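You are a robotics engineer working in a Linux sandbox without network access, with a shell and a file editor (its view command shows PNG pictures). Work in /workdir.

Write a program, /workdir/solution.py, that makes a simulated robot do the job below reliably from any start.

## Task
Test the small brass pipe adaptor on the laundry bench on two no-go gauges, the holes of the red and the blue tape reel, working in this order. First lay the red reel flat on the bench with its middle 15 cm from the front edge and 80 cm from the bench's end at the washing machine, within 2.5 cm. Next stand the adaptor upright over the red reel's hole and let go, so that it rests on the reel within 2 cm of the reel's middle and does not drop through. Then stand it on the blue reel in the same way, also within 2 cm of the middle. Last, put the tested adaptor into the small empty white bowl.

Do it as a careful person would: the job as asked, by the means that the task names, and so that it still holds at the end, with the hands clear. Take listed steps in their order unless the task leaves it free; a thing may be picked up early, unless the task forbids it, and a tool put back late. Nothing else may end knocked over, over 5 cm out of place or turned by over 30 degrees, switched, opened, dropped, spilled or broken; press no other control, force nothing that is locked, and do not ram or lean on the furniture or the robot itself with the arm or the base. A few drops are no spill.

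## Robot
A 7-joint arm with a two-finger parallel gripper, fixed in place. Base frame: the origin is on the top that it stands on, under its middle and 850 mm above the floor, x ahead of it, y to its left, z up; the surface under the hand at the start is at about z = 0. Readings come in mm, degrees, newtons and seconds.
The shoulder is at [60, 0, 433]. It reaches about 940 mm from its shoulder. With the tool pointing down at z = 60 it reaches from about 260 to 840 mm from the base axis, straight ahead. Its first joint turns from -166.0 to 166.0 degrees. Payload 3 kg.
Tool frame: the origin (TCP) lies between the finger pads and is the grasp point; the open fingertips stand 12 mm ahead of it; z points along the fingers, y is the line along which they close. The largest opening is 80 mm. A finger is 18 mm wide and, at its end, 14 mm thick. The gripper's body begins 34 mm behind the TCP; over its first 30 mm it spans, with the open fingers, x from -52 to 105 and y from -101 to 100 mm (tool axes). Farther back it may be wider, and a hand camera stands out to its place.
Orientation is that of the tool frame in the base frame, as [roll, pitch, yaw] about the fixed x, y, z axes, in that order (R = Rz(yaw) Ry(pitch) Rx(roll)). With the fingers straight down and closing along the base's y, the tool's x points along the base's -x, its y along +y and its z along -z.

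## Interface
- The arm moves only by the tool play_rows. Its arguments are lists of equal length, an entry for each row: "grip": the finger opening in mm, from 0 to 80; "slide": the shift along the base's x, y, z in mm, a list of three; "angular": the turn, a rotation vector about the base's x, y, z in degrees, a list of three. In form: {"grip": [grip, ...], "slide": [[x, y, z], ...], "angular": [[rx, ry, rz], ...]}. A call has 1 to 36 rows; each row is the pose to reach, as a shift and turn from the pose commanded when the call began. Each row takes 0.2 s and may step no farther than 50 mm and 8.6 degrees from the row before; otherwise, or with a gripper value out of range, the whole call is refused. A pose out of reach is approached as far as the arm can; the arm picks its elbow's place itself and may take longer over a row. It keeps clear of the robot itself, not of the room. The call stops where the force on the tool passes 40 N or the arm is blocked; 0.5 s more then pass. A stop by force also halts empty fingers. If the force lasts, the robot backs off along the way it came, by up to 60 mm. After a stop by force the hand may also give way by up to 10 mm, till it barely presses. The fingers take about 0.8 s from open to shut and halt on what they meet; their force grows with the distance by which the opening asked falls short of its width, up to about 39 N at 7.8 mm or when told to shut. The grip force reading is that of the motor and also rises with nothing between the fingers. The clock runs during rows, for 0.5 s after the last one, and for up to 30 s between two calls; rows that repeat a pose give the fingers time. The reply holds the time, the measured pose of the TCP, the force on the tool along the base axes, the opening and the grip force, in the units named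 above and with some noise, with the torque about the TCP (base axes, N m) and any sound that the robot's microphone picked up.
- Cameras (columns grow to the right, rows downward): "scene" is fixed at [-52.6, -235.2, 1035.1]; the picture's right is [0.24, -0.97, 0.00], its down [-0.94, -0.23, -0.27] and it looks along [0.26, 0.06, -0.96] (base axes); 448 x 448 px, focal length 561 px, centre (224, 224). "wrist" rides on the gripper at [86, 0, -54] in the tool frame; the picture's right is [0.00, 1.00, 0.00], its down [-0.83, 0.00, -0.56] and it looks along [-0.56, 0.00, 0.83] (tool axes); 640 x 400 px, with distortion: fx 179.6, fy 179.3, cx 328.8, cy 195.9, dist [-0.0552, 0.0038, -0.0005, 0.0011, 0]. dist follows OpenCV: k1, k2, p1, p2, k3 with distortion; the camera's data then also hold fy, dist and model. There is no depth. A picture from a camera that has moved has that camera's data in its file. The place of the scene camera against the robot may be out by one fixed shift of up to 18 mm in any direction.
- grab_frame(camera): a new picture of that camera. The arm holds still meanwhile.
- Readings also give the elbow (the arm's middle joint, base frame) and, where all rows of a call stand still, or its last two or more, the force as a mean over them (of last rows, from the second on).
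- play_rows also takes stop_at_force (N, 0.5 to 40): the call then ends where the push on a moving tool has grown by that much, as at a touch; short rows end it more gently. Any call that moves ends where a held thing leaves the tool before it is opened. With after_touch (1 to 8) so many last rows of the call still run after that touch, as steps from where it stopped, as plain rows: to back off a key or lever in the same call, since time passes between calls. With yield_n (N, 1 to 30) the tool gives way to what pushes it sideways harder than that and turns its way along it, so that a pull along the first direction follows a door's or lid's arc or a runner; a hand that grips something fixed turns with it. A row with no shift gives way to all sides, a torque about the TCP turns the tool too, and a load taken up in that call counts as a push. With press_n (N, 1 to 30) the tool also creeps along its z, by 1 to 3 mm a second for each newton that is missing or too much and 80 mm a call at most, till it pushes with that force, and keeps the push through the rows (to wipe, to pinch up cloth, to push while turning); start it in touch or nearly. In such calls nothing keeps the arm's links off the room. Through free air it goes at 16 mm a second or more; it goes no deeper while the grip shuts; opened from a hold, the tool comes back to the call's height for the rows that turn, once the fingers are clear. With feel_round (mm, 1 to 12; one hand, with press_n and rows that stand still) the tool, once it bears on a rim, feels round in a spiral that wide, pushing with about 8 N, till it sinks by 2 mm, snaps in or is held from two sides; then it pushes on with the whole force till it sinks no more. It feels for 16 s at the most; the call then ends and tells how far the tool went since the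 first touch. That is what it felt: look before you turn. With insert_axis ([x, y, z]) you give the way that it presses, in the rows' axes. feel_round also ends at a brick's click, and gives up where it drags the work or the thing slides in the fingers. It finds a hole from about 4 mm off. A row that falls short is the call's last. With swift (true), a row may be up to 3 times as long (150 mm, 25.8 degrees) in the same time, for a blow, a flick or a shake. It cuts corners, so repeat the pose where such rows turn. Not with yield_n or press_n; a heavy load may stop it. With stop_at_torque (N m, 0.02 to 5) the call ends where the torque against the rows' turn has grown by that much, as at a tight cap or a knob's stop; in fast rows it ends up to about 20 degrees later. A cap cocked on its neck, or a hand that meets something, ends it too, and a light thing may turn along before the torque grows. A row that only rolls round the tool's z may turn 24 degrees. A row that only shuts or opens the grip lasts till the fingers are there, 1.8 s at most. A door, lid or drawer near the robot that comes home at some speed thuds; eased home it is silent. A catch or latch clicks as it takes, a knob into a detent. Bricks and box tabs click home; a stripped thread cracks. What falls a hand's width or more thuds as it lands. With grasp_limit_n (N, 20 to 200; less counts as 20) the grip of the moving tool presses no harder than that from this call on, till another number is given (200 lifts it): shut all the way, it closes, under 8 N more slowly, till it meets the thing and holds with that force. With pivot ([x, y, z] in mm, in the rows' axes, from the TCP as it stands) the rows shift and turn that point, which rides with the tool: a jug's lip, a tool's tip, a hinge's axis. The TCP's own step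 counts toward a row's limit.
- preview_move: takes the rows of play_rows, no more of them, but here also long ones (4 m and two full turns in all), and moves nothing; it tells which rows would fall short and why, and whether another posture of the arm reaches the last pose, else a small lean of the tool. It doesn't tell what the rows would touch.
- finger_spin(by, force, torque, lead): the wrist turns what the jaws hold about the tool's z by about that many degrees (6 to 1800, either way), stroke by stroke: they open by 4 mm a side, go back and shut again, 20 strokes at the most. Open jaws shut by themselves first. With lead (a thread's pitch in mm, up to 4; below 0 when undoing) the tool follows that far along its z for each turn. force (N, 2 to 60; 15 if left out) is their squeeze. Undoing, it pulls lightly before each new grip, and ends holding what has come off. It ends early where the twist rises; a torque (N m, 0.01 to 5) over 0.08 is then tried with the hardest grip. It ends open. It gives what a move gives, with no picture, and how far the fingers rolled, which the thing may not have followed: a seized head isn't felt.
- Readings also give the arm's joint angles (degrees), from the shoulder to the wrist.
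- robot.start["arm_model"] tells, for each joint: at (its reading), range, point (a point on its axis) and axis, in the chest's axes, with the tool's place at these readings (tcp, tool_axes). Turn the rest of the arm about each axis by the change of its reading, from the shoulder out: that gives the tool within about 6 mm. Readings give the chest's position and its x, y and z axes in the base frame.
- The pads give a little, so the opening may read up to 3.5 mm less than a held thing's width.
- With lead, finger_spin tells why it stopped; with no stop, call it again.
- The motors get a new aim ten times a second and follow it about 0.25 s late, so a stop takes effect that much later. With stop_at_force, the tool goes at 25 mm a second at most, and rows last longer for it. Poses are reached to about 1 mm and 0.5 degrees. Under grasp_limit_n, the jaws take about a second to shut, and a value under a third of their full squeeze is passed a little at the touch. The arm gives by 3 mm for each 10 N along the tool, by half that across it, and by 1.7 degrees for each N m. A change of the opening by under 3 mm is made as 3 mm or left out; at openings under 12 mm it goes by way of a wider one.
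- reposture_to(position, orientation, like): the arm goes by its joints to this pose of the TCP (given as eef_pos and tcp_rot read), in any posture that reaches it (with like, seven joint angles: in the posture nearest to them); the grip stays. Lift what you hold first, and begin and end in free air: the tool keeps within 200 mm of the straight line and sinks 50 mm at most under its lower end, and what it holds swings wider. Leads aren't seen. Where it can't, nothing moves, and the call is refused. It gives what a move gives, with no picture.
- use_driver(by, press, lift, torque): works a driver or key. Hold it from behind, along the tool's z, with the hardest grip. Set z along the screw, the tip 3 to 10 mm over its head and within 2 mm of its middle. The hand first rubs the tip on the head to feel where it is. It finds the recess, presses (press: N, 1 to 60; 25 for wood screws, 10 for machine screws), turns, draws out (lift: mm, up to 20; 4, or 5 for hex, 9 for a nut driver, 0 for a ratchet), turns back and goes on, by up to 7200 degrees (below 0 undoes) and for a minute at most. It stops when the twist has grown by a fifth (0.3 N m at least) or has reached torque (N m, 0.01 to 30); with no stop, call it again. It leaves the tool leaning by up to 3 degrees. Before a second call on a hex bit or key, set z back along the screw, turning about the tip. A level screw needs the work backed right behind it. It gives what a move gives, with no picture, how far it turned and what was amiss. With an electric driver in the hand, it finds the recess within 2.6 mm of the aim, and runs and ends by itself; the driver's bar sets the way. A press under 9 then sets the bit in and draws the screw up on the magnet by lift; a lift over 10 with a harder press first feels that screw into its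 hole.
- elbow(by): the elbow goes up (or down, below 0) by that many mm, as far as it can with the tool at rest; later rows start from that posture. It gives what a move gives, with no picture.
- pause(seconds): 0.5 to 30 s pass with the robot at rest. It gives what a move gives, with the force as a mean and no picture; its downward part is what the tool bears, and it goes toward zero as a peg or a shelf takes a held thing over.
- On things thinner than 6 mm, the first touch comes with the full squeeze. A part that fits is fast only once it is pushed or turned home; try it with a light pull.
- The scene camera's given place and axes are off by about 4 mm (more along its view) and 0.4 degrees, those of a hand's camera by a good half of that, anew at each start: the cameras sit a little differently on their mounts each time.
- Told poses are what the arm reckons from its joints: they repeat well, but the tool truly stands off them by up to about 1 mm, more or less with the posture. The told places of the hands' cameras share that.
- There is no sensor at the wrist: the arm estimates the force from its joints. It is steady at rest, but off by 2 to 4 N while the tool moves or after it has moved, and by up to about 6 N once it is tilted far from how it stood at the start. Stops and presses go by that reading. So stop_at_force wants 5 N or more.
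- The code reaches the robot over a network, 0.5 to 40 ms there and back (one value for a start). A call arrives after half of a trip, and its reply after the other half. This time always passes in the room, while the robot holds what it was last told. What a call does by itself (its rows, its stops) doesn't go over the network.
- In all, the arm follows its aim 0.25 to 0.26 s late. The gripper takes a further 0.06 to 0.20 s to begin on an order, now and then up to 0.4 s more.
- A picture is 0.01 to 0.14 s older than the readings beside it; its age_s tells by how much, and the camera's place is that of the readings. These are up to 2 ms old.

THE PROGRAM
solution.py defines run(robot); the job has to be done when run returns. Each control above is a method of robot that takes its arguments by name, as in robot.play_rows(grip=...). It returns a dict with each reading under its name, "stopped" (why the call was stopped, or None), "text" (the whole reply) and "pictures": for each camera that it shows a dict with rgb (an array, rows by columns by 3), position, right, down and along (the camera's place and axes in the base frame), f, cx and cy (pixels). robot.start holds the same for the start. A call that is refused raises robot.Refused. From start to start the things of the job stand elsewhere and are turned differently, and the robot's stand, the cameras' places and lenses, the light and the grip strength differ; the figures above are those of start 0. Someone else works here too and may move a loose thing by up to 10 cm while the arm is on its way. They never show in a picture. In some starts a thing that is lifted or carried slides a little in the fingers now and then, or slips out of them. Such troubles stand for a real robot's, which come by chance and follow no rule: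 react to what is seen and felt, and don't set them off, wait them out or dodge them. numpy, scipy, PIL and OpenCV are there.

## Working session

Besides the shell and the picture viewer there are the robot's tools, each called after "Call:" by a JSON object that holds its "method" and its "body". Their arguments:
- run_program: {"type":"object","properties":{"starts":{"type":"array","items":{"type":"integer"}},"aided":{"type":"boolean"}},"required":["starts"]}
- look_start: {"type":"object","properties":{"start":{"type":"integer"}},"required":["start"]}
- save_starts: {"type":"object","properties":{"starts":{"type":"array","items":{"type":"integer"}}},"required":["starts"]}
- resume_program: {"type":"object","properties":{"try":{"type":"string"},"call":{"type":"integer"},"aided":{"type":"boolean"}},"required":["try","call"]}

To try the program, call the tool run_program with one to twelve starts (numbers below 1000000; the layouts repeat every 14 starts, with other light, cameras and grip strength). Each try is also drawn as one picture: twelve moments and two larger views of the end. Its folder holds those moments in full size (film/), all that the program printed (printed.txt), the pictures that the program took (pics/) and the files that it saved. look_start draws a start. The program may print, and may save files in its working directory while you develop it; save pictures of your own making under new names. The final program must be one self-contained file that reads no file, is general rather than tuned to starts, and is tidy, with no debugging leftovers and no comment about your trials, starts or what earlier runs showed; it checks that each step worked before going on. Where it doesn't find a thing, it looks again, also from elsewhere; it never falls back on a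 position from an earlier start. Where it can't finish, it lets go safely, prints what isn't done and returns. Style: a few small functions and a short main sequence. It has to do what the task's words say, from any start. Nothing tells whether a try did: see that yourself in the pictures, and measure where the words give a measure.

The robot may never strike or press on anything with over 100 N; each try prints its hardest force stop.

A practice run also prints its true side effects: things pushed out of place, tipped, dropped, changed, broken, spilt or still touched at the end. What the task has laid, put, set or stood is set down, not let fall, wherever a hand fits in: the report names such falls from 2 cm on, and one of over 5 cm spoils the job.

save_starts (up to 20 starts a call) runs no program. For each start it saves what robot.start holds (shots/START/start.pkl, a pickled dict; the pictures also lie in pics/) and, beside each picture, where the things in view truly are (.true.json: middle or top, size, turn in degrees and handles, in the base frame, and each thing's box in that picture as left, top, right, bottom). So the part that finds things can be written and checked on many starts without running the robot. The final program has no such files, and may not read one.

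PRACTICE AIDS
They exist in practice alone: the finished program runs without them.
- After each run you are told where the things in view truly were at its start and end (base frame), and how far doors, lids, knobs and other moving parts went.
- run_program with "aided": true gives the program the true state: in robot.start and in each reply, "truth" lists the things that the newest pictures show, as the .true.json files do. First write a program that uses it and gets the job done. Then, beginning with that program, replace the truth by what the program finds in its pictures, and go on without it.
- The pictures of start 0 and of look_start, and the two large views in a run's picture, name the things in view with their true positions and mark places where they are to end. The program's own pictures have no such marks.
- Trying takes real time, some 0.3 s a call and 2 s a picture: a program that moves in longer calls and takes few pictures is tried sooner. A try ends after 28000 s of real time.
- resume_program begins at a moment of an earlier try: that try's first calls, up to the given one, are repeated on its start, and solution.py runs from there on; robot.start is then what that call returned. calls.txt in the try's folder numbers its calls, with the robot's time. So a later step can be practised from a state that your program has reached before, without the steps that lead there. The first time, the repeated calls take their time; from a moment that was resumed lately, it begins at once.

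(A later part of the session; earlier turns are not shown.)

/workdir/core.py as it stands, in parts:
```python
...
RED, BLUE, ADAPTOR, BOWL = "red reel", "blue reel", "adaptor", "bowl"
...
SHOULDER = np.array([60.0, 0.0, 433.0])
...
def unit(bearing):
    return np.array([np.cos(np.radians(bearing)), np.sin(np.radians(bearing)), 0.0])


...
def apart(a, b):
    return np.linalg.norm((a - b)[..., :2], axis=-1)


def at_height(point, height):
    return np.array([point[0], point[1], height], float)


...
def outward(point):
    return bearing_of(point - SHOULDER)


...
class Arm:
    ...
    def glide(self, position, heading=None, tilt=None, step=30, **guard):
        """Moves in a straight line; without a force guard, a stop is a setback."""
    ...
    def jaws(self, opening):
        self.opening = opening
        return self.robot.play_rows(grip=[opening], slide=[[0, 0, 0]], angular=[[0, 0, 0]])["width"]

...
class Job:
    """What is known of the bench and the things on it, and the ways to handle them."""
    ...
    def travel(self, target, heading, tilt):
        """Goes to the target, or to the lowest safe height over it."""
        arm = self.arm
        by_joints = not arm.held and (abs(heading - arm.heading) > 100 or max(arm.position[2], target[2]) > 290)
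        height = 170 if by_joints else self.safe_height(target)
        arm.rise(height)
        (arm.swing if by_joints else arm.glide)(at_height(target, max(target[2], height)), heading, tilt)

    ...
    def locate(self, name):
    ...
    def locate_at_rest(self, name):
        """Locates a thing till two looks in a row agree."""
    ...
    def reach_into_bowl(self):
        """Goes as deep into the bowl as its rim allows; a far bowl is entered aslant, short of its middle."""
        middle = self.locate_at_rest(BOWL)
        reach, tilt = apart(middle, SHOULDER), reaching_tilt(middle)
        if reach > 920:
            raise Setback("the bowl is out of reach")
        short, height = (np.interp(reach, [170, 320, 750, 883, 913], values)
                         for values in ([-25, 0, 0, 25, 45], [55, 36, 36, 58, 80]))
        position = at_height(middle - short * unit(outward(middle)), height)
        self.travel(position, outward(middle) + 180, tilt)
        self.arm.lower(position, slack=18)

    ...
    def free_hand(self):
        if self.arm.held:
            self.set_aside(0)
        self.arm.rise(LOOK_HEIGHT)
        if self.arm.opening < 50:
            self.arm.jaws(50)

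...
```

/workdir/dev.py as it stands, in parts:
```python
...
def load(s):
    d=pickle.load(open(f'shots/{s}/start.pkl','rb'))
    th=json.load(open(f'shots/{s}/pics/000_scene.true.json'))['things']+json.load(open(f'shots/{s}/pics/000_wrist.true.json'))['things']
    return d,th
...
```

```bash
cd /workdir && python3 ana.py 019; grep -h "stopped in row" runs/019_*/log.txt | awk '{print $7}' | tr -d ']' | sort -n | tr '\n' ' '; for s in 40 41 42 43 44 45 46 47 48 49 50 51; do echo -n "$s: "; grep -hE "find_goal|find_front" runs/019_start$s/log.txt | tr -d '\n' | sed 's/ \+/ /g; s/np.float64//'; echo; done
```

```text
019_start40 edge@2 goal@3 off 9.9 z32 off 9.2 z32 | lean 2/0 2/0 2/0 2/0 3/0 | xy<1.4 z -1.8..-0.5 | q3<9
019_start41 edge@2 goal@3 off 7.8 z32 off 9.2 z32 | lean 3/0 2/0 3/0 1/0 2/0 | xy<1.3 z 0.5..2.2 | q3<10
019_start42 edge@2 goal@3 off 9.8 z32 off 10.8 z32 | lean 1/0 1/0 1/0 5/0 4/0 | xy<2.0 z -4.6..-3.0 | q3<6
019_start43 edge@2 goal@3 off 10.0 z32 off 10.4 z32 | lean 2/0 4/0 4/0 2/0 2/0 | xy<1.3 z -1.1..-0.1 | q3<7
019_start44 edge@2 goal@3 [! take the adaptor has been moved] off 5.0 z32 off 6.3 z32 | lean 2/0 4/0 2/0 2/0 3/0 2/0 2/0 | xy<3.8 z -1.9..0.0 | q3<9
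019_start45 edge@2 goal@3 off 10.8 z32 off 10.8 z32 | lean 2/0 4/0 4/0 1/0 2/0 | xy<1.8 z -0.2..1.5 | q3<7
019_start46 edge@2 goal@3 off 7.8 z32 off 8.9 z32 | lean 2/0 3/0 3/0 2/0 3/0 | xy<3.0 z -1.0..0.9 | q3<35
019_start47 edge@2 goal@3 off 9.2 z32 off 10.8 z32 | lean 3/0 2/0 4/0 2/0 2/0 | xy<2.3 z -1.1..0.1 | q3<7
019_start48 edge@2 goal@3 miss:bowl off 11.4 z32 off 10.6 z32 | lean 1/0 5/0 4/0 2/0 2/0 | xy<2.1 z 1.8..3.5 | q3<7
019_start49 edge@2 goal@3 off 8.1 z32 off 7.8 z32 | lean 1/0 3/0 3/0 3/0 6/0 | xy<2.3 z 0.1..3.5 | q3<8
019_start50 edge@2 goal@3 off 7.6 z32 off 7.6 z32 | lean 2/0 2/0 1/0 3/0 4/0 | xy<5.7 z -4.2..-1.8 | q3<12
019_start51 edge@2 goal@3 [! take the adaptor has been moved] off 12.2 z32 off 12.0 z32 | lean 1/0 1/0 2/0 4/0 4/0 9/0 2/0 | xy<4.2 z 0.6..4.3 | q3<8
13.5 13.7 13.9 13.9 13.9 13.9 14.0 14.0 14.1 14.3 14.3 14.5 38.9 39.8 49.5 49.7 50.0 50.1 50.1 50.1 50.2 50.2 50.3 50.3 50.3 50.3 50.4 50.5 50.5 50.5 50.5 50.6 50.7 50.8 50.9 50.9 51.0 51.2 40:  > find_front_edge = (array([276.4, 487.3, 0. ]), (135.2)) > find_goal = [480.1 479.5 0. ] 
41:  > find_front_edge = (array([272.1, 482.7, 0. ]), (135.4)) > find_goal = [432.3 431.5 0. ] 
42:  > find_front_edge = (array([ 247.2, -453.9, 0. ]), (225.1)) > find_goal = [ 259.6 -254.4 0. ] 
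43:  > find_front_edge = (array([546.5, 151.1, 0. ]), (90.2)) > find_goal = [663. 1.5 0. ] 
44:  > find_front_edge = (array([258.1, 463. , 0. ]), (134.4)) > find_goal = [448.8 439.8 0. ] 
45:  > find_front_edge = (array([260.2, 474.3, 0. ]), (134.8)) > find_goal = [438.3 439.8 0. ] 
46:  > find_front_edge = (array([244.9, 455.1, 0. ]), (134.7)) > find_goal = [440. 437.1 0. ] 
47:  > find_front_edge = (array([268.3, 483.9, 0. ]), (134.9)) > find_goal = [435.1 438.3 0. ] 
48:  > find_front_edge = (array([273.4, 491.6, 0. ]), (134.8)) > find_goal = [472.8 478.2 0. ] 
49:  > find_front_edge = (array([246.8, 461.1, 0. ]), (135.1)) > find_goal = [434.9 437.4 0. ] 
50:  > find_front_edge = (array([-146.3, -619. , 0. ]), (179.9)) > find_goal = [ 4. -471.3 0. ] 
51:  > find_front_edge = (array([294., 511., 0.]), (135.0)) > find_goal = [470.7 475.7 0. ] 
```

```bash
cd /workdir && cat > goalerr.py <<'EOF'
import glob,re,json,numpy as np
def bench(s):
    T=json.load(open(glob.glob(f'/workdir/shots/{s%14}/**/*scene*.true.json',recursive=True)[0]))
    t=[t for t in T if t['name']=='laundry bench'][0] if isinstance(T,list) else [t for t in T['things'] if t['name']=='laundry bench'][0]
    y=np.radians(t['yaw']);return np.array(t['top'][:2]),np.array([[np.cos(y),-np.sin(y)],[np.sin(y),np.cos(y)]]),t['yaw']
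if __name__=='__main__':
    E={}
    for d in sorted(glob.glob('runs/01[3-9]_*')+glob.glob('runs/0[2-9]?_*')):
        try: L=open(d+'/log.txt').read()
        except: continue
        m=re.search(r'find_goal = \[(.*)\]',L)
        if not m: continue
        s=int(d.split('start')[1].split('_')[0]);top,R,yaw=bench(s)
        e=R.T@(np.array(m[1].split(),float)[:2]-top)-[-25,-220]
        if d<'runs/014': e[0]-=2
        E.setdefault(s,[]).append(e)
    for s in sorted(E,key=lambda s:(bench(s)[2],s)): print(s,int(bench(s)[2]),*['%.0f/%.0f'%tuple(e) for e in E[s]],end=' | ')
    A=np.array([e[-1] for e in E.values()]);print('\n',len(A),A.mean(0),A.std(0))
EOF
python3 goalerr.py
```

```text
3 -135 -0/1 | 4 -135 9/-2 7/-2 | 5 -135 6/3 3/1 | 6 -135 13/0 15/1 | 7 -135 -4/4 | 9 -135 -6/3 | 11 -135 1/-1 | 12 -135 -0/1 | 13 -135 2/1 6/1 5/1 | 16 -135 -4/-2 | 18 -135 1/3 | 19 -135 14/-7 | 21 -135 -1/-0 | 40 -135 -8/1 | 41 -135 9/1 | 44 -135 -9/6 | 45 -135 -1/-1 | 46 -135 -1/2 | 47 -135 2/-2 | 48 -135 -2/-4 | 49 -135 3/-2 | 51 -135 1/-3 | 8 -90 -12/4 -11/3 -11/3 -11/3 -13/3 | 22 -90 0/1 | 50 -90 -9/4 | 0 -45 -5/-1 | 42 -45 -17/4 | 43 180 7/-2 | 
 28 [-0.41247279  0.33331438] [7.03130435 2.74478351]
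```

```bash
cd /workdir && python3 - <<'EOF'
s = open('core.py').read()
def rep(a, b):
    global s
    assert s.count(a) == 1, (s.count(a), a)
    s = s.replace(a, b)
rep('if reach > 920:', 'if reach > 942:')
rep('''        short, height = (np.interp(reach, [170, 320, 750, 883, 913], values)
                         for values in ([-25, 0, 0, 25, 45], [55, 36, 36, 58, 80]))
''', '''        short, height = (np.interp(reach, [170, 320, 750, 883, 903, 918, 942], values)
                         for values in ([-25, 0, 0, 25, 45, 55, 70], [55, 36, 36, 58, 60, 70, 90]))
''')
open('core.py', 'w').write(s)
EOF
cat >> scen.py <<'EOF'
    if kind.startswith('far'):
        survey = Job.survey
        def s(self):
            survey(self)
            b = self.locate_at_rest(BOWL); a = self.arm; u = unit(outward(b)); want = float(kind.split('_')[1])
            a.jaws(0)
            p = at_height(b - 105 * u, 125)
            self.travel(p, outward(b) + 180, 35); a.glide(at_height(p, 48))
            a.glide(at_height(SHOULDER + (want - 76) * u, 48), step=4)
            a.glide(at_height(p, 48)); self.free_hand()
            print('staged bowl reach', apart(self.locate(BOWL), SHOULDER))
        Job.survey = s
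    if kind == 'tip':
        stand = Job.stand_on
        def st(self, reel):
            global OFF_MIDDLE
            OFF_MIDDLE = 9 if reel in state else 2.5
            state[reel] = 1
            stand(self, reel)
        Job.stand_on = st
EOF
(cat core.py scen.py; echo "scenario('far_932'); scenario('tip')"; cat hook.py) > solution.py
```

```text
(no output)
```

Call:
{"method": "run_program", "body": {"starts": [10,1,9], "aided": true}}

```text
start 10: the program ran to its end; ended at 350 s after 344 calls; force stops 0; side effects: none; picture: runs/020_start10/film.png
truly, at the start (base frame, mm): thread tape reel middle [312.0, 356.0, 8.0], turned 38.0 degrees; laundry bench top [576.0, 265.0, 0.0], turned -135.0 degrees; brass pipe fitting middle [298.0, 239.0, 17.0], turned 118.0 degrees; thread tape reel middle [431.0, 347.0, 8.0], turned -135.0 degrees; small bowl middle [630.0, 694.0, 33.0], turned -10.0 degrees; stain brush middle [449.0, 216.0, 17.0], turned -127.0 degrees; rechargeable battery middle [512.0, 286.0, 7.0], turned -135.0 degrees; olive soap bar middle [375.0, 134.0, 15.0], turned -141.0 degrees; rechargeable battery middle [579.0, 332.0, 7.0], turned -135.0 degrees
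truly, at the end (base frame, mm): thread tape reel middle [429.0, 432.0, 8.0], turned 32.0 degrees; laundry bench top [576.0, 265.0, 0.0], turned -135.0 degrees; brass pipe fitting middle [427.0, 334.0, 32.0], turned -13.0 degrees; thread tape reel middle [428.0, 344.0, 8.0], turned -150.0 degrees; small bowl middle [652.0, 719.0, 33.0], turned -14.0 degrees; olive soap bar middle [375.0, 134.0, 15.0], turned -141.0 degrees; stain brush middle [449.0, 216.0, 17.0], turned -127.0 degrees; dosing cup middle [304.0, 35.0, 49.0], turned -135.0 degrees; rechargeable battery middle [512.0, 286.0, 7.0], turned -135.0 degrees; detergent capsule middle [197.0, -63.0, 14.0], turned -55.0 degrees; rechargeable battery middle [579.0, 332.0, 7.0], turned -135.0 degrees; cleaning cloth middle [-3.0, 15.0, 1.0], its own corners [[-9.0, 174.0, 1.0], [-159.0, 16.0, 1.0], [0.0, -136.0, 1.0], [150.0, 22.0, 1.0]], 100% lying open; capsule bowl middle [205.0, -92.0, 26.0], turned -135.0 degrees
truly, parts that move: dosing scale tare button slides from 0 (shut) to 2 (open) mm: -0 at the start, -0 to -0 on the way, -0 at the end; washing liquid dispenser pump slides from 0 (shut) to 13 (open) mm: -0 at the start, -0 to -0 on the way, -0 at the end; right charger spring contact slides from 0 (shut) to 4 (open) mm: -0 at the start, -0 to -0 on the way, -0 at the end; right arm of the reading glasses turns from 0 (shut) to 92 (open) degrees: -0 at the start, -0 to -0 on the way, -0 at the end; ultrasonic bath lid turns from 0 (shut) to 105 (open) degrees: -0 at the start, -0 to -0 on the way, -0 at the end; left arm of the reading glasses turns from 0 (shut) to 92 (open) degrees: -0 at the start, -0 to -0 on the way, -0 at the end; ultrasonic start button slides from 0 (shut) to 3 (open) mm: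 -0 at the start, -0 to -0 on the way, -0 at the end; left charger spring contact slides from 0 (shut) to 4 (open) mm: -0 at the start, -0 to -0 on the way, -0 at the end
staged bowl reach 929.2097298993008
Done: measure out the red reel's place
Done: lay the red reel there
Done: stand the adaptor on the red reel
Done: stand the adaptor on the blue reel
Setback: the bowl is nowhere to be seen
Setback: the bowl is nowhere to be seen
Setback: the bowl is nowhere to be seen
Setback: the bowl is nowhere to be seen
Setback: the bowl is nowhere to be seen
Setback: the bowl is nowhere to be seen
Setback: the bowl is nowhere to be seen
Setback: the bowl is nowhere to be seen
Not done: put the adaptor into the bowl
Not done: see that the red reel is still at its place

start 1: the program ran to its end; ended at 296 s after 214 calls; force stops 0; side effects: none; picture: runs/020_start1/film.png
truly, at the start (base frame, mm): thread tape reel middle [505.0, 33.0, 8.0], turned -79.0 degrees; laundry bench top [645.0, -220.0, 0.0], turned 180.0 degrees; brass pipe fitting middle [803.0, -22.0, 17.0], turned -125.0 degrees; thread tape reel middle [600.0, -60.0, 8.0], turned 180.0 degrees; small bowl middle [942.0, 54.0, 33.0], turned 41.0 degrees
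truly, at the end (base frame, mm): thread tape reel middle [668.0, -4.0, 8.0], turned -84.0 degrees; laundry bench top [645.0, -220.0, 0.0], turned 180.0 degrees; brass pipe fitting middle [952.0, 65.0, 21.0], turned 100.0 degrees; thread tape reel middle [600.0, -61.0, 8.0], turned -179.0 degrees; small bowl middle [985.0, 56.0, 33.0], turned 42.0 degrees; rechargeable battery middle [614.0, -160.0, 7.0], turned 180.0 degrees; rechargeable battery middle [694.0, -175.0, 7.0], turned 180.0 degrees; stain brush middle [520.0, -165.0, 17.0], turned -172.0 degrees; finger ring middle [790.0, -150.0, 4.0], turned 180.0 degrees; olive soap bar middle [410.0, -170.0, 15.0], turned 174.0 degrees; left charger spring contact middle [644.0, -297.0, 23.0], slid to -0.0 (shut 0.0, open 4.0); right charger spring contact middle [596.0, -297.0, 23.0], slid to -0.0 (shut 0.0, open 4.0); bangle middle [870.0, -180.0, 4.0], turned 180.0 degrees; battery charger middle [620.0, -330.0, 16.0], turned 180.0 degrees; dosing cup middle [290.0, -190.0, 49.0], turned 180.0 degrees; reading glasses middle [1020.0, -175.0, 8.0], turned -176.0 degrees
truly, parts that move: dosing scale tare button slides from 0 (shut) to 2 (open) mm: -0 at the start, -0 to -0 on the way, -0 at the end; washing liquid dispenser pump slides from 0 (shut) to 13 (open) mm: -0 at the start, -0 to -0 on the way, -0 at the end; right arm of the reading glasses turns from 0 (shut) to 92 (open) degrees: -0 at the start, -0 to -0 on the way, -0 at the end; left arm of the reading glasses turns from 0 (shut) to 92 (open) degrees: -0 at the start, -0 to -0 on the way, -0 at the end; ultrasonic start button slides from 0 (shut) to 3 (open) mm: -0 at the start, -0 to -0 on the way, -0 at the end; ultrasonic bath lid turns from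 0 (shut) to 105 (open) degrees: -0 at the start, -0 to -0 on the way, -0 at the end; left charger spring contact slides from 0 (shut) to 4 (open) mm: -0 at the start, -0 to -0 on the way, -0 at the end; right charger spring contact slides from 0 (shut) to 4 (open) mm: -0 at the start, -0 to -0 on the way, -0 at the end
staged bowl reach 928.5162234020457
Done: measure out the red reel's place
Done: lay the red reel there
Done: stand the adaptor on the red reel
Done: stand the adaptor on the blue reel
Done: put the adaptor into the bowl
Done: see that the red reel is still at its place

start 9: the program ran to its end; ended at 278 s after 211 calls; force stops 0; side effects: none; picture: runs/020_start9/film.png
truly, at the start (base frame, mm): thread tape reel middle [373.0, 407.0, 8.0], turned -139.0 degrees; laundry bench top [612.0, 301.0, 0.0], turned -135.0 degrees; brass pipe fitting middle [561.0, 419.0, 17.0], turned 155.0 degrees; thread tape reel middle [467.0, 382.0, 8.0], turned -135.0 degrees; small bowl middle [684.0, 630.0, 33.0], turned 95.0 degrees; dosing cup middle [339.0, 71.0, 49.0], turned -135.0 degrees; olive soap bar middle [410.0, 170.0, 15.0], turned -141.0 degrees; stain brush middle [484.0, 251.0, 17.0], turned -127.0 degrees
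truly, at the end (base frame, mm): thread tape reel middle [480.0, 476.0, 8.0], turned -109.0 degrees; laundry bench top [612.0, 301.0, 0.0], turned -135.0 degrees; brass pipe fitting middle [746.0, 674.0, 17.0], turned 54.0 degrees; thread tape reel middle [467.0, 383.0, 8.0], turned -134.0 degrees; small bowl middle [717.0, 663.0, 33.0], turned 91.0 degrees; rechargeable battery middle [547.0, 322.0, 7.0], turned -135.0 degrees; rechargeable battery middle [615.0, 368.0, 7.0], turned -135.0 degrees; stain brush middle [484.0, 251.0, 17.0], turned -127.0 degrees; finger ring middle [665.0, 453.0, 4.0], turned -135.0 degrees; olive soap bar middle [410.0, 170.0, 15.0], turned -141.0 degrees; left charger spring contact middle [665.0, 246.0, 23.0], slid to -0.0 (shut 0.0, open 4.0); right charger spring contact middle [631.0, 212.0, 23.0], slid to -0.0 (shut 0.0, open 4.0); bangle middle [742.0, 488.0, 4.0], turned -135.0 degrees; battery charger middle [672.0, 205.0, 16.0], turned -135.0 degrees; dosing cup middle [339.0, 71.0, 49.0], turned -135.0 degrees; reading glasses middle [845.0, 598.0, 8.0], turned -131.0 degrees
truly, parts that move: dosing scale tare button slides from 0 (shut) to 2 (open) mm: -0 at the start, -0 to -0 on the way, -0 at the end; washing liquid dispenser pump slides from 0 (shut) to 13 (open) mm: -0 at the start, -0 to -0 on the way, -0 at the end; right arm of the reading glasses turns from 0 (shut) to 92 (open) degrees: -0 at the start, -0 to -0 on the way, -0 at the end; ultrasonic start button slides from 0 (shut) to 3 (open) mm: -0 at the start, -0 to -0 on the way, -0 at the end; ultrasonic bath lid turns from 0 (shut) to 105 (open) degrees: -0 at the start, -0 to -0 on the way, -0 at the end; left arm of the reading glasses turns from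 0 (shut) to 92 (open) degrees: -0 at the start, -0 to -0 on the way, -0 at the end; right charger spring contact slides from 0 (shut) to 4 (open) mm: -0 at the start, -0 to -0 on the way, -0 at the end; left charger spring contact slides from 0 (shut) to 4 (open) mm: -0 at the start, -0 to -0 on the way, -0 at the end
staged bowl reach 931.222112261951
Done: measure out the red reel's place
Done: lay the red reel there
Done: stand the adaptor on the red reel
Done: stand the adaptor on the blue reel
Done: put the adaptor into the bowl
Done: see that the red reel is still at its place
```

```bash
cd /workdir; cat -n core.py | sed -n 1,380p
```

```text
     1	"""Lays the red reel at its place, stands the adaptor on both reels and puts it into the white bowl.
     2	
     3	Lengths are in mm and angles in degrees, in the base frame. The hand's heading is the bearing in
     4	which its camera looks; a positive tilt raises the camera's side.
     5	"""
     6	from collections import namedtuple
     7	from itertools import product
     8	
     9	import cv2
    10	import numpy as np
    11	from scipy.optimize import least_squares
    12	from scipy.spatial.distance import cdist
    13	from scipy.spatial.transform import Rotation
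    14	
    15	RED, BLUE, ADAPTOR, BOWL = "red reel", "blue reel", "adaptor", "bowl"
    16	FROM_FRONT, FROM_END = 150, 800
    17	REEL_HEIGHT, RIM_HEIGHT, RIM_RADIUS = 15, 64, 72
    18	# The adaptor tips on the hole's edge when it is nearly, but not quite, centred. This far from the
    19	# middle its axis is still over the hole and its foot has a firm seat.
    20	OFF_MIDDLE = 9
    21	
    22	# rings: (radius, level) about the centre; hang: height of the TCP over the foot of the held thing.
    23	Shape = namedtuple("Shape", "rings half_height hang width opening")
    24	REEL = Shape([(27, -7.5), (27, 7.5)], 7.5, 14, 54, 80)
    25	SHAPES = {RED: REEL, BLUE: REEL, ADAPTOR: Shape([(10.5, -17), (14.6, -4), (14.6, 4), (10.5, 17)], 17, 35.5, 21, 50)}
    26	Sighting = namedtuple("Sighting", "misfit centre outline")
    27	
    28	UP = np.array([0.0, 0.0, 1.0])
    29	SHOULDER = np.array([60.0, 0.0, 433.0])
    30	CIRCLE = np.array([[np.cos(a), np.sin(a)] for a in np.radians(np.arange(0, 360, 15))])
    31	NEIGHBOURS = np.ones((3, 3), np.uint8)
    32	CAMERA, FINGER_ROW, HAND_ROW = [86, 0, -54], 243, 320
    33	LOOK_HEIGHT, CARRY_GAP, BOWL_ROOM = 125, 42, 122
    34	HAND = ([(x, y, -34) for x in (-31, 31) for y in range(-100, 101, 20)]
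    35	        + [(x, y, z) for x, z in ((-52, -54), (-52, -92), (-45, -140), (75, -47), (105, -47)) for y in (-20, 0, 20)])
    36	
    37	
    38	class Setback(Exception):
    39	    """Something didn't go as planned; the step can be tried again."""
    40	
    41	
    42	# Geometry
    43	
    44	def unit(bearing):
    45	    return np.array([np.cos(np.radians(bearing)), np.sin(np.radians(bearing)), 0.0])
    46	
    47	
    48	def bearing_of(vector):
    49	    return np.degrees(np.arctan2(vector[1], vector[0]))
    50	
    51	
    52	def apart(a, b):
    53	    return np.linalg.norm((a - b)[..., :2], axis=-1)
    54	
    55	
    56	def at_height(point, height):
    57	    return np.array([point[0], point[1], height], float)
    58	
    59	
    60	def lean_of(axis):
    61	    return np.degrees(np.arccos(axis[2]))
    62	
    63	
    64	def level_grid(origin, bearing, xs, ys):
    65	    """Points on a level plane: columns run along the bearing, rows to its left."""
    66	    return origin + xs[None, :, None] * unit(bearing) + ys[:, None, None] * unit(bearing + 90)
    67	
    68	
    69	def tool_axes(heading, tilt):
    70	    return Rotation.from_euler("ZY", [heading, tilt + 180], degrees=True)
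    71	
    72	
    73	def outward(point):
    74	    return bearing_of(point - SHOULDER)
    75	
    76	
    77	def wrist_heading(heading, point):
    78	    """The same heading, counted within the wrist's range at this point."""
    79	    return outward(point) + (heading - outward(point) + 135) % 360 - 135
    80	
    81	
    82	def reaching_tilt(point):
    83	    """The tilt that brings a very near or far point into reach, with the camera on the outer side."""
    84	    return np.interp(apart(point, SHOULDER), [170, 320, 750, 883], [-30, 0, 0, 35])
    85	
    86	
    87	def posture(position, heading, tilt):
    88	    """Joint angles for a pose with the arm in one upright plane, elbow up."""
    89	    upper, fore = 326.6, 392.8
    90	    lean = -tilt * np.cos(np.radians(heading - outward(position)))
    91	    c, s, _ = unit(lean)
    92	    out, up = apart(position, SHOULDER) - 88 * c - 207 * s, position[2] - SHOULDER[2] - 88 * s + 207 * c
    93	    span = np.clip(np.hypot(out, up), 214, 718)
    94	    elbow = np.degrees(np.arccos((upper ** 2 + fore ** 2 - span ** 2) / (2 * upper * fore)))
    95	    shoulder = np.degrees(np.arccos((upper ** 2 + span ** 2 - fore ** 2) / (2 * upper * span)))
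    96	    q2, q4 = np.degrees(np.arctan2(out, up)) - shoulder - 14.6, 206.8 - elbow
    97	    return np.array([outward(position), q2, 0, q4, 0, 180 - q2 - q4 - lean, outward(position) - heading])
    98	
    99	
   100	# Pictures
   101	
   102	def project(pic, points):
   103	    """Pixels (column, row) of points."""
   104	    offset = points - pic["position"]
   105	    depth = np.maximum(offset @ pic["along"], 1.0)
   106	    x, y = offset @ pic["right"] / depth, offset @ pic["down"] / depth
   107	    k1, k2, p1, p2, k3 = pic.get("dist", np.zeros(5))
   108	    r2 = x * x + y * y
   109	    gain = 1 + r2 * (k1 + r2 * (k2 + r2 * k3))
   110	    u = x * gain + 2 * p1 * x * y + p2 * (r2 + 2 * x * x)
   111	    v = y * gain + 2 * p2 * x * y + p1 * (r2 + 2 * y * y)
   112	    return np.stack([pic["f"] * u + pic["cx"] - 0.5, pic.get("fy", pic["f"]) * v + pic["cy"] - 0.5], -1)
   113	
   114	
   115	def unproject(pic, pixel, height):
   116	    """The point at this height that is seen at the pixel."""
   117	    lens = np.array([[pic["f"], 0, pic["cx"]], [0, pic.get("fy", pic["f"]), pic["cy"]], [0, 0, 1]])
   118	    x, y = cv2.undistortPoints(np.array([[pixel]]) + 0.5, lens, np.array(pic.get("dist", np.zeros(5))))[0, 0]
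   119	    ray = np.array([x, y, 1.0]) @ [pic["right"], pic["down"], pic["along"]]
   120	    return pic["position"] + ray * (height - pic["position"][2]) / min(ray[2], -1e-3)
   121	
   122	
   123	def log_colours(pic):
   124	    return np.log(cv2.GaussianBlur(pic["rgb"].astype(np.float32), (0, 0), 0.6) + 6)
   125	
   126	
   127	def sample(pic, grid, last_row=FINGER_ROW):
   128	    """Logarithm of the colours at a grid of points; NaN where the picture doesn't show them."""
   129	    colours = log_colours(pic)
   130	    if "dist" in pic:
   131	        colours[last_row:] = np.nan
   132	    pixels = np.clip(project(pic, grid), -9, 9999).astype(np.float32)
   133	    return cv2.remap(colours, pixels, None, cv2.INTER_LINEAR, borderValue=[np.nan] * 3)
   134	
   135	
   136	def tints(colours, pic, near):
   137	    """How much redder and bluer the colours are than the bench round a point."""
   138	    span = np.arange(-200, 201, 10.0)
   139	    bench = sample(pic, level_grid(at_height(near, 0), 0, span, span)).reshape(-1, 3)
   140	    bench = bench[np.isfinite(bench[:, 0])]
   141	    if len(bench) < 200:
   142	        bench = log_colours(pic)[:FINGER_ROW].reshape(-1, 3)
   143	    excess = colours - colours[..., 1:2] - np.median(bench - bench[:, 1:2], 0)
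   144	    return excess[..., 0], excess[..., 2]
   145	
   146	
   147	def colour_mask(name, red, blue):
   148	    return np.uint8({RED: (red > 0.27) & (blue > -0.12),
   149	                     BLUE: (blue > 0.3) & (red < -0.12),
   150	                     ADAPTOR: (blue < -0.29) & (red > 0.04)}[name])
   151	
   152	
   153	def outlines(pic, name, near):
   154	    """The patches that have a thing's colour, each as its extents in the CIRCLE directions."""
   155	    mask = cv2.morphologyEx(colour_mask(name, *tints(log_colours(pic), pic, near)), cv2.MORPH_CLOSE, NEIGHBOURS)
   156	    contours = cv2.findContours(mask, cv2.RETR_EXTERNAL, cv2.CHAIN_APPROX_NONE)[0]
   157	    return [(c[:, 0] @ CIRCLE.T).max(0) + 0.5 for c in contours if cv2.contourArea(c) >= 12]
   158	
   159	
   160	def mismatch(pic, outline, name, centre, axis=UP):
   161	    """By how many mm an outline exceeds that of the thing in this pose, direction by direction."""
   162	    side = np.cross(axis, [0.53, 0.6, 0.6])
   163	    side /= np.linalg.norm(side)
   164	    disc = CIRCLE @ [side, np.cross(axis, side)]
   165	    points = centre + np.concatenate([radius * disc + level * axis for radius, level in SHAPES[name].rings])
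   166	    scale = max((centre - pic["position"]) @ pic["along"], 50) / pic["f"]
   167	    return (outline - (project(pic, points) @ CIRCLE.T).max(0)) * scale
   168	
   169	
   170	def spot(pic, name, near, radius, foot=0):
   171	    """Sightings of a thing that stands at the height foot round a point, the best first."""
   172	    if name == BOWL:
   173	        return spot_bowl(pic, near, radius)
   174	    height, found = foot + SHAPES[name].half_height, []
   175	    for outline in outlines(pic, name, near):
   176	        guess = unproject(pic, 2 * outline @ CIRCLE / len(CIRCLE), height)
   177	        if apart(guess, near) < radius:
   178	            fit = least_squares(lambda xy: mismatch(pic, outline, name, at_height(xy, height)), guess[:2], loss="soft_l1")
   179	            found.append(Sighting(np.abs(fit.fun).mean(), at_height(fit.x, height), outline))
   180	    return sorted((s for s in found if s.misfit < 4.5), key=lambda s: s.misfit)
   181	
   182	
   183	def spot_bowl(pic, near, radius):
   184	    """The best white disc of the rim's size, as a list of at most one sighting."""
   185	    span = np.arange(-radius - 80, radius + 81, 2.0)
   186	    grid = level_grid(at_height(near, RIM_HEIGHT), 0, span, span)
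   187	    red, blue = tints(sample(pic, grid, HAND_ROW), pic, near)
   188	    white = cv2.GaussianBlur(blue - red, (0, 0), 1.5)
   189	    slope = np.nan_to_num(np.gradient(white))
   190	    slope /= np.hypot(*slope) + 0.005
   191	    y, x = np.mgrid[-80:81:2.0, -80:81:2.0]
   192	    r = np.hypot(x, y) + 1e-6
   193	    ring, disc = np.exp(-((r - RIM_RADIUS) / 2.5) ** 2), r < RIM_RADIUS
   194	    roundness = -sum(cv2.filter2D(s, -1, ring * d / r / ring.sum()) for s, d in zip(slope, (y, x)))
   195	    filled = cv2.filter2D(np.float32(np.abs(white - 0.2) < 0.17), -1, disc / disc.sum())
   196	    score = (roundness * (filled > 0.6))[40:-40, 40:-40]
   197	    row, column = np.unravel_index(score.argmax(), score.shape)
   198	    return [Sighting(1 - score.max(), grid[row + 40, column + 40], None)] if score.max() > 0.45 else []
   199	
   200	
   201	def adaptor_pose(pics, near):
   202	    """Centre and axis of the adaptor from two pictures, or None."""
   203	    def axis_of(p):
   204	        return Rotation.from_rotvec([p[3], p[4], 0]).apply(UP)
   205	
   206	    def errors(p, pair):
   207	        margin = p[5]
   208	        excess = [mismatch(pic, s.outline, ADAPTOR, p[:3], axis_of(p)) - margin for pic, s in zip(pics, pair)]
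   209	        return np.append(excess, margin)
   210	
   211	    leans = [np.zeros(3)] + [1.4 * unit(bearing) for bearing in (0, 45, 90, 135)]
   212	    pairs = product(*(spot(pic, ADAPTOR, near, 160)[:3] for pic in pics))
   213	    fits = [least_squares(errors, np.r_[a.centre, lean], loss="soft_l1", x_scale=[1, 1, 1, .05, .05, 1], args=[(a, b)])
   214	            for a, b in pairs if apart(a.centre, b.centre) < 35 for lean in leans]
   215	    best = min((fit for fit in fits if 4 < fit.x[2] < 45), key=lambda fit: fit.cost, default=None)
   216	    if best is None or np.abs(best.fun).mean() > 1.6:
   217	        return None
   218	    return best.x[:3], axis_of(best.x) * np.copysign(1, axis_of(best.x)[2])
   219	
   220	
   221	def edge_votes(pic, grid):
   222	    """For each column of the grid: how sharply and evenly the picture turns darker and greyer across it."""
   223	    def step(values, width):
   224	        return cv2.filter2D(values, -1, np.r_[np.ones(width), 0, -np.ones(width)][None] / width)
   225	
   226	    colours = sample(pic, grid)
   227	    darker, greyer = step(colours[..., 1], 3), step(colours @ np.float32([-1, 2, -1]), 5)
   228	    votes = np.clip(darker / 0.08, -1, 1) + np.clip(greyer / 0.03, -1, 1)
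   229	    votes -= np.maximum((np.roll(votes, 8, 1) + np.roll(votes, -8, 1)) / 2, 0)
   230	    cluttered = cv2.dilate(np.uint8((np.abs(greyer) > 0.12) | (np.abs(darker) > 0.4)), np.ones((1, 21), np.uint8))
   231	    votes *= 1 - cluttered
   232	    return np.nansum(votes, 0) / (np.isfinite(votes).sum(0) + 30)
   233	
   234	
   235	def front_edge(pics, inside):
   236	    """A point of the bench's front edge and the bearing that leads out over it, or None."""
   237	    across, along = np.arange(10, 400, 2.0), np.arange(-450, 451, 5.0)
   238	
   239	    def line(bearing):
   240	        score = np.mean([edge_votes(pic, level_grid(inside, bearing, across, along)) for pic in pics], 0)
   241	        return score.max(), bearing, across[score.argmax()]
   242	
   243	    lines = [line(bearing) for bearing in np.arange(0, 360, 2.0)]
   244	    score, bearing, distance = max(map(line, max(lines)[1] + np.arange(-2, 2, 0.1)))
   245	    rival = max(other for other, way, _ in lines if unit(way) @ unit(bearing) < 0.97)
   246	    return (inside + distance * unit(bearing), bearing) if score > 2 * rival else None
   247	
   248	
   249	def washer_end(pic, middle, bearing):
   250	    """How far along the bearing the bench ends in a dark gap before a white top, or None."""
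   251	    def ahead(values, distance):
   252	        return np.roll(values, -distance // 2, -1)
   253	
   254	    along = np.arange(0, 1400, 2.0)
   255	    colours = sample(pic, level_grid(middle, bearing, along, np.arange(-300, 300, 4.0)), HAND_ROW)
   256	    red, blue = tints(colours, pic, pic["position"])
   257	    light, white, beige = colours[..., 1], blue - red, (np.hypot(red, blue) < 0.07).mean(0)
   258	    depth = np.minimum(ahead(light, -20), ahead(light, 28) - 0.1) - light
   259	    gap = (depth > 0.15) & (np.abs(ahead(white, -20)) < 0.13)
   260	    for beyond in (28, 50):
   261	        gap &= ahead(light, beyond) > ahead(light, -20)
   262	        gap &= np.abs(ahead(white, beyond) - ahead(white, -20) - 0.16) < 0.12
   263	    bench_goes_on = np.mean([ahead(beige, beyond) for beyond in range(30, 200, 10)], 0) > 0.3
   264	    score = np.where(gap, np.sqrt(np.abs(depth)), 0).sum(0) * ~bench_goes_on
   265	    half_gap = 8
   266	    return along[score.argmax()] - half_gap if score.max() > 11 else None
   267	
   268	
   269	# Motion
   270	
   271	class Arm:
   272	    """Moves the hand, and keeps its commanded pose and what it holds."""
   273	
   274	    def __init__(self, robot):
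   275	        self.robot, self.opening, self.held = robot, 80, None
   276	        self.adopt(robot.start)
   277	
   278	    def adopt(self, reading):
   279	        self.position = np.array(reading["eef_pos"], float)
   280	        self.axes = Rotation.from_euler("xyz", reading["tcp_rot"], degrees=True)
   281	        x_axis, y_axis, _ = self.axes.as_matrix().T
   282	        self.heading = wrist_heading(bearing_of(y_axis) - 90, self.position)
   283	        self.tilt = np.degrees(np.arcsin(x_axis[2]))
   284	
   285	    def arrive(self, reading, position, heading, tilt):
   286	        """Takes note of a move's end and tells whether it got all the way."""
   287	        self.position, self.heading, self.tilt, self.axes = position, heading, tilt, tool_axes(heading, tilt)
   288	        reached = not reading["stopped"] and np.linalg.norm(position - reading["eef_pos"]) < 4
   289	        if not reached:
   290	            self.adopt(reading)
   291	        if self.held and reading["width"] < SHAPES[self.held].width - 10:
   292	            lost, self.held = self.held, None
   293	            raise Setback(f"the {lost} slipped out of the fingers")
   294	        return reached
   295	
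   296	    def glide(self, position, heading=None, tilt=None, step=30, **guard):
   297	        """Moves in a straight line; without a force guard, a stop is a setback."""
   298	        start = np.r_[self.position, self.heading, self.tilt]
   299	        end = np.r_[position, self.heading if heading is None else heading, self.tilt if tilt is None else tilt]
   300	        way = end - start
   301	        if np.abs(way).max() < 0.5:
   302	            return True
   303	        if abs(way[3]) > 120:
   304	            halfway = start + way / 2
   305	            self.glide(halfway[:3], *halfway[3:])
   306	            return self.glide(position, heading, tilt)
   307	        count = int(min(35, np.ceil(max(np.linalg.norm(way[:3]) / step, np.linalg.norm(way[3:]) / 7))))
   308	        rows = np.outer(np.r_[1:count + 1, count] / count, way)
   309	        turns = [(tool_axes(*(start + row)[3:]) * self.axes.inv()).as_rotvec(degrees=True).tolist() for row in rows]
   310	        reading = self.robot.play_rows(grip=[self.opening] * len(rows), slide=rows[:, :3].tolist(), angular=turns, **guard)
   311	        reached = self.arrive(reading, end[:3], *end[3:])
   312	        if reading["stopped"] and not guard:
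   313	            raise Setback(f"a move was stopped: {reading['stopped']}")
   314	        return reached
   315	
   316	    def swing(self, position, heading, tilt):
   317	        """Moves by the joints, so that the elbow stays over the line from the shoulder to the hand."""
   318	        try:
   319	            reading = self.robot.reposture_to(position=position.tolist(), like=posture(position, heading, tilt).tolist(),
   320	                                              orientation=tool_axes(heading, tilt).as_euler("xyz", degrees=True).tolist())
   321	        except self.robot.Refused:
   322	            self.glide(position, heading, tilt)
   323	        else:
   324	            self.arrive(reading, position, heading, tilt)
   325	
   326	    def rise(self, height):
   327	        self.glide(at_height(self.position, max(self.position[2], height)))
   328	
   329	    def lower(self, position, slack):
   330	        """Goes slowly to a position or till it touches, which may be up to slack short of it."""
   331	        for _ in range(2):
   332	            self.glide(position, step=2.5 if self.held else 5, stop_at_force=7)
   333	            if np.linalg.norm(self.position - position) < slack:
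   334	                return
   335	        raise Setback("something is in the hand's way")
   336	
   337	    def jaws(self, opening):
   338	        self.opening = opening
   339	        return self.robot.play_rows(grip=[opening], slide=[[0, 0, 0]], angular=[[0, 0, 0]])["width"]
   340	
   341	    def grasp(self, name):
   342	        if not -5 < self.jaws(0) - SHAPES[name].width < 15:
   343	            self.jaws(SHAPES[name].opening)
   344	            raise Setback(f"the fingers missed the {name}")
   345	        self.held = name
   346	
   347	    def release(self, opening):
   348	        """Opens, and draws the fingers back along their own line."""
   349	        self.held = None
   350	        self.jaws(opening)
   351	        self.glide(self.position + 30 * (self.axes.apply(-UP) if self.tilt > 40 else UP), step=10)
   352	        self.rise(LOOK_HEIGHT)
   353	
   354	
   355	class Job:
   356	    """What is known of the bench and the things on it, and the ways to handle them."""
   357	
   358	    def __init__(self, robot):
   359	        self.robot, self.arm = robot, Arm(robot)
   360	        self.picture = robot.start["pictures"]["scene"]
   361	        aim = unproject(self.picture, np.array([self.picture["cx"], self.picture["cy"]], float), 0)
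   362	        sightings = {name: spot(self.picture, name, aim, 600) for name in (RED, BLUE, BOWL, ADAPTOR)}
   363	        self.first_places = {name: seen[0].centre for name, seen in sightings.items() if seen}
   364	        self.places = dict(self.first_places)
   365	        self.hub = at_height(np.mean([self.places[n] for n in (RED, BLUE) if n in self.places] or [aim], 0), 0)
   366	        span = np.arange(-600, 601, 6.0)
   367	        self.cells = level_grid(self.hub, 0, span, span)
   368	        self.cell_tints = np.zeros((2, len(span), len(span)))
   369	        self.adaptor_axis = UP
   370	        self.edge = self.front = self.goal = None
   371	
   372	    # Getting about
   373	
   374	    def inward(self, point):
   375	        return (self.edge - point) @ unit(self.front)
   376	
   377	    def safe_height(self, target):
   378	        if not self.arm.held:
   379	            return LOOK_HEIGHT
   380	        path = np.linspace(self.arm.position, target, 30)
```

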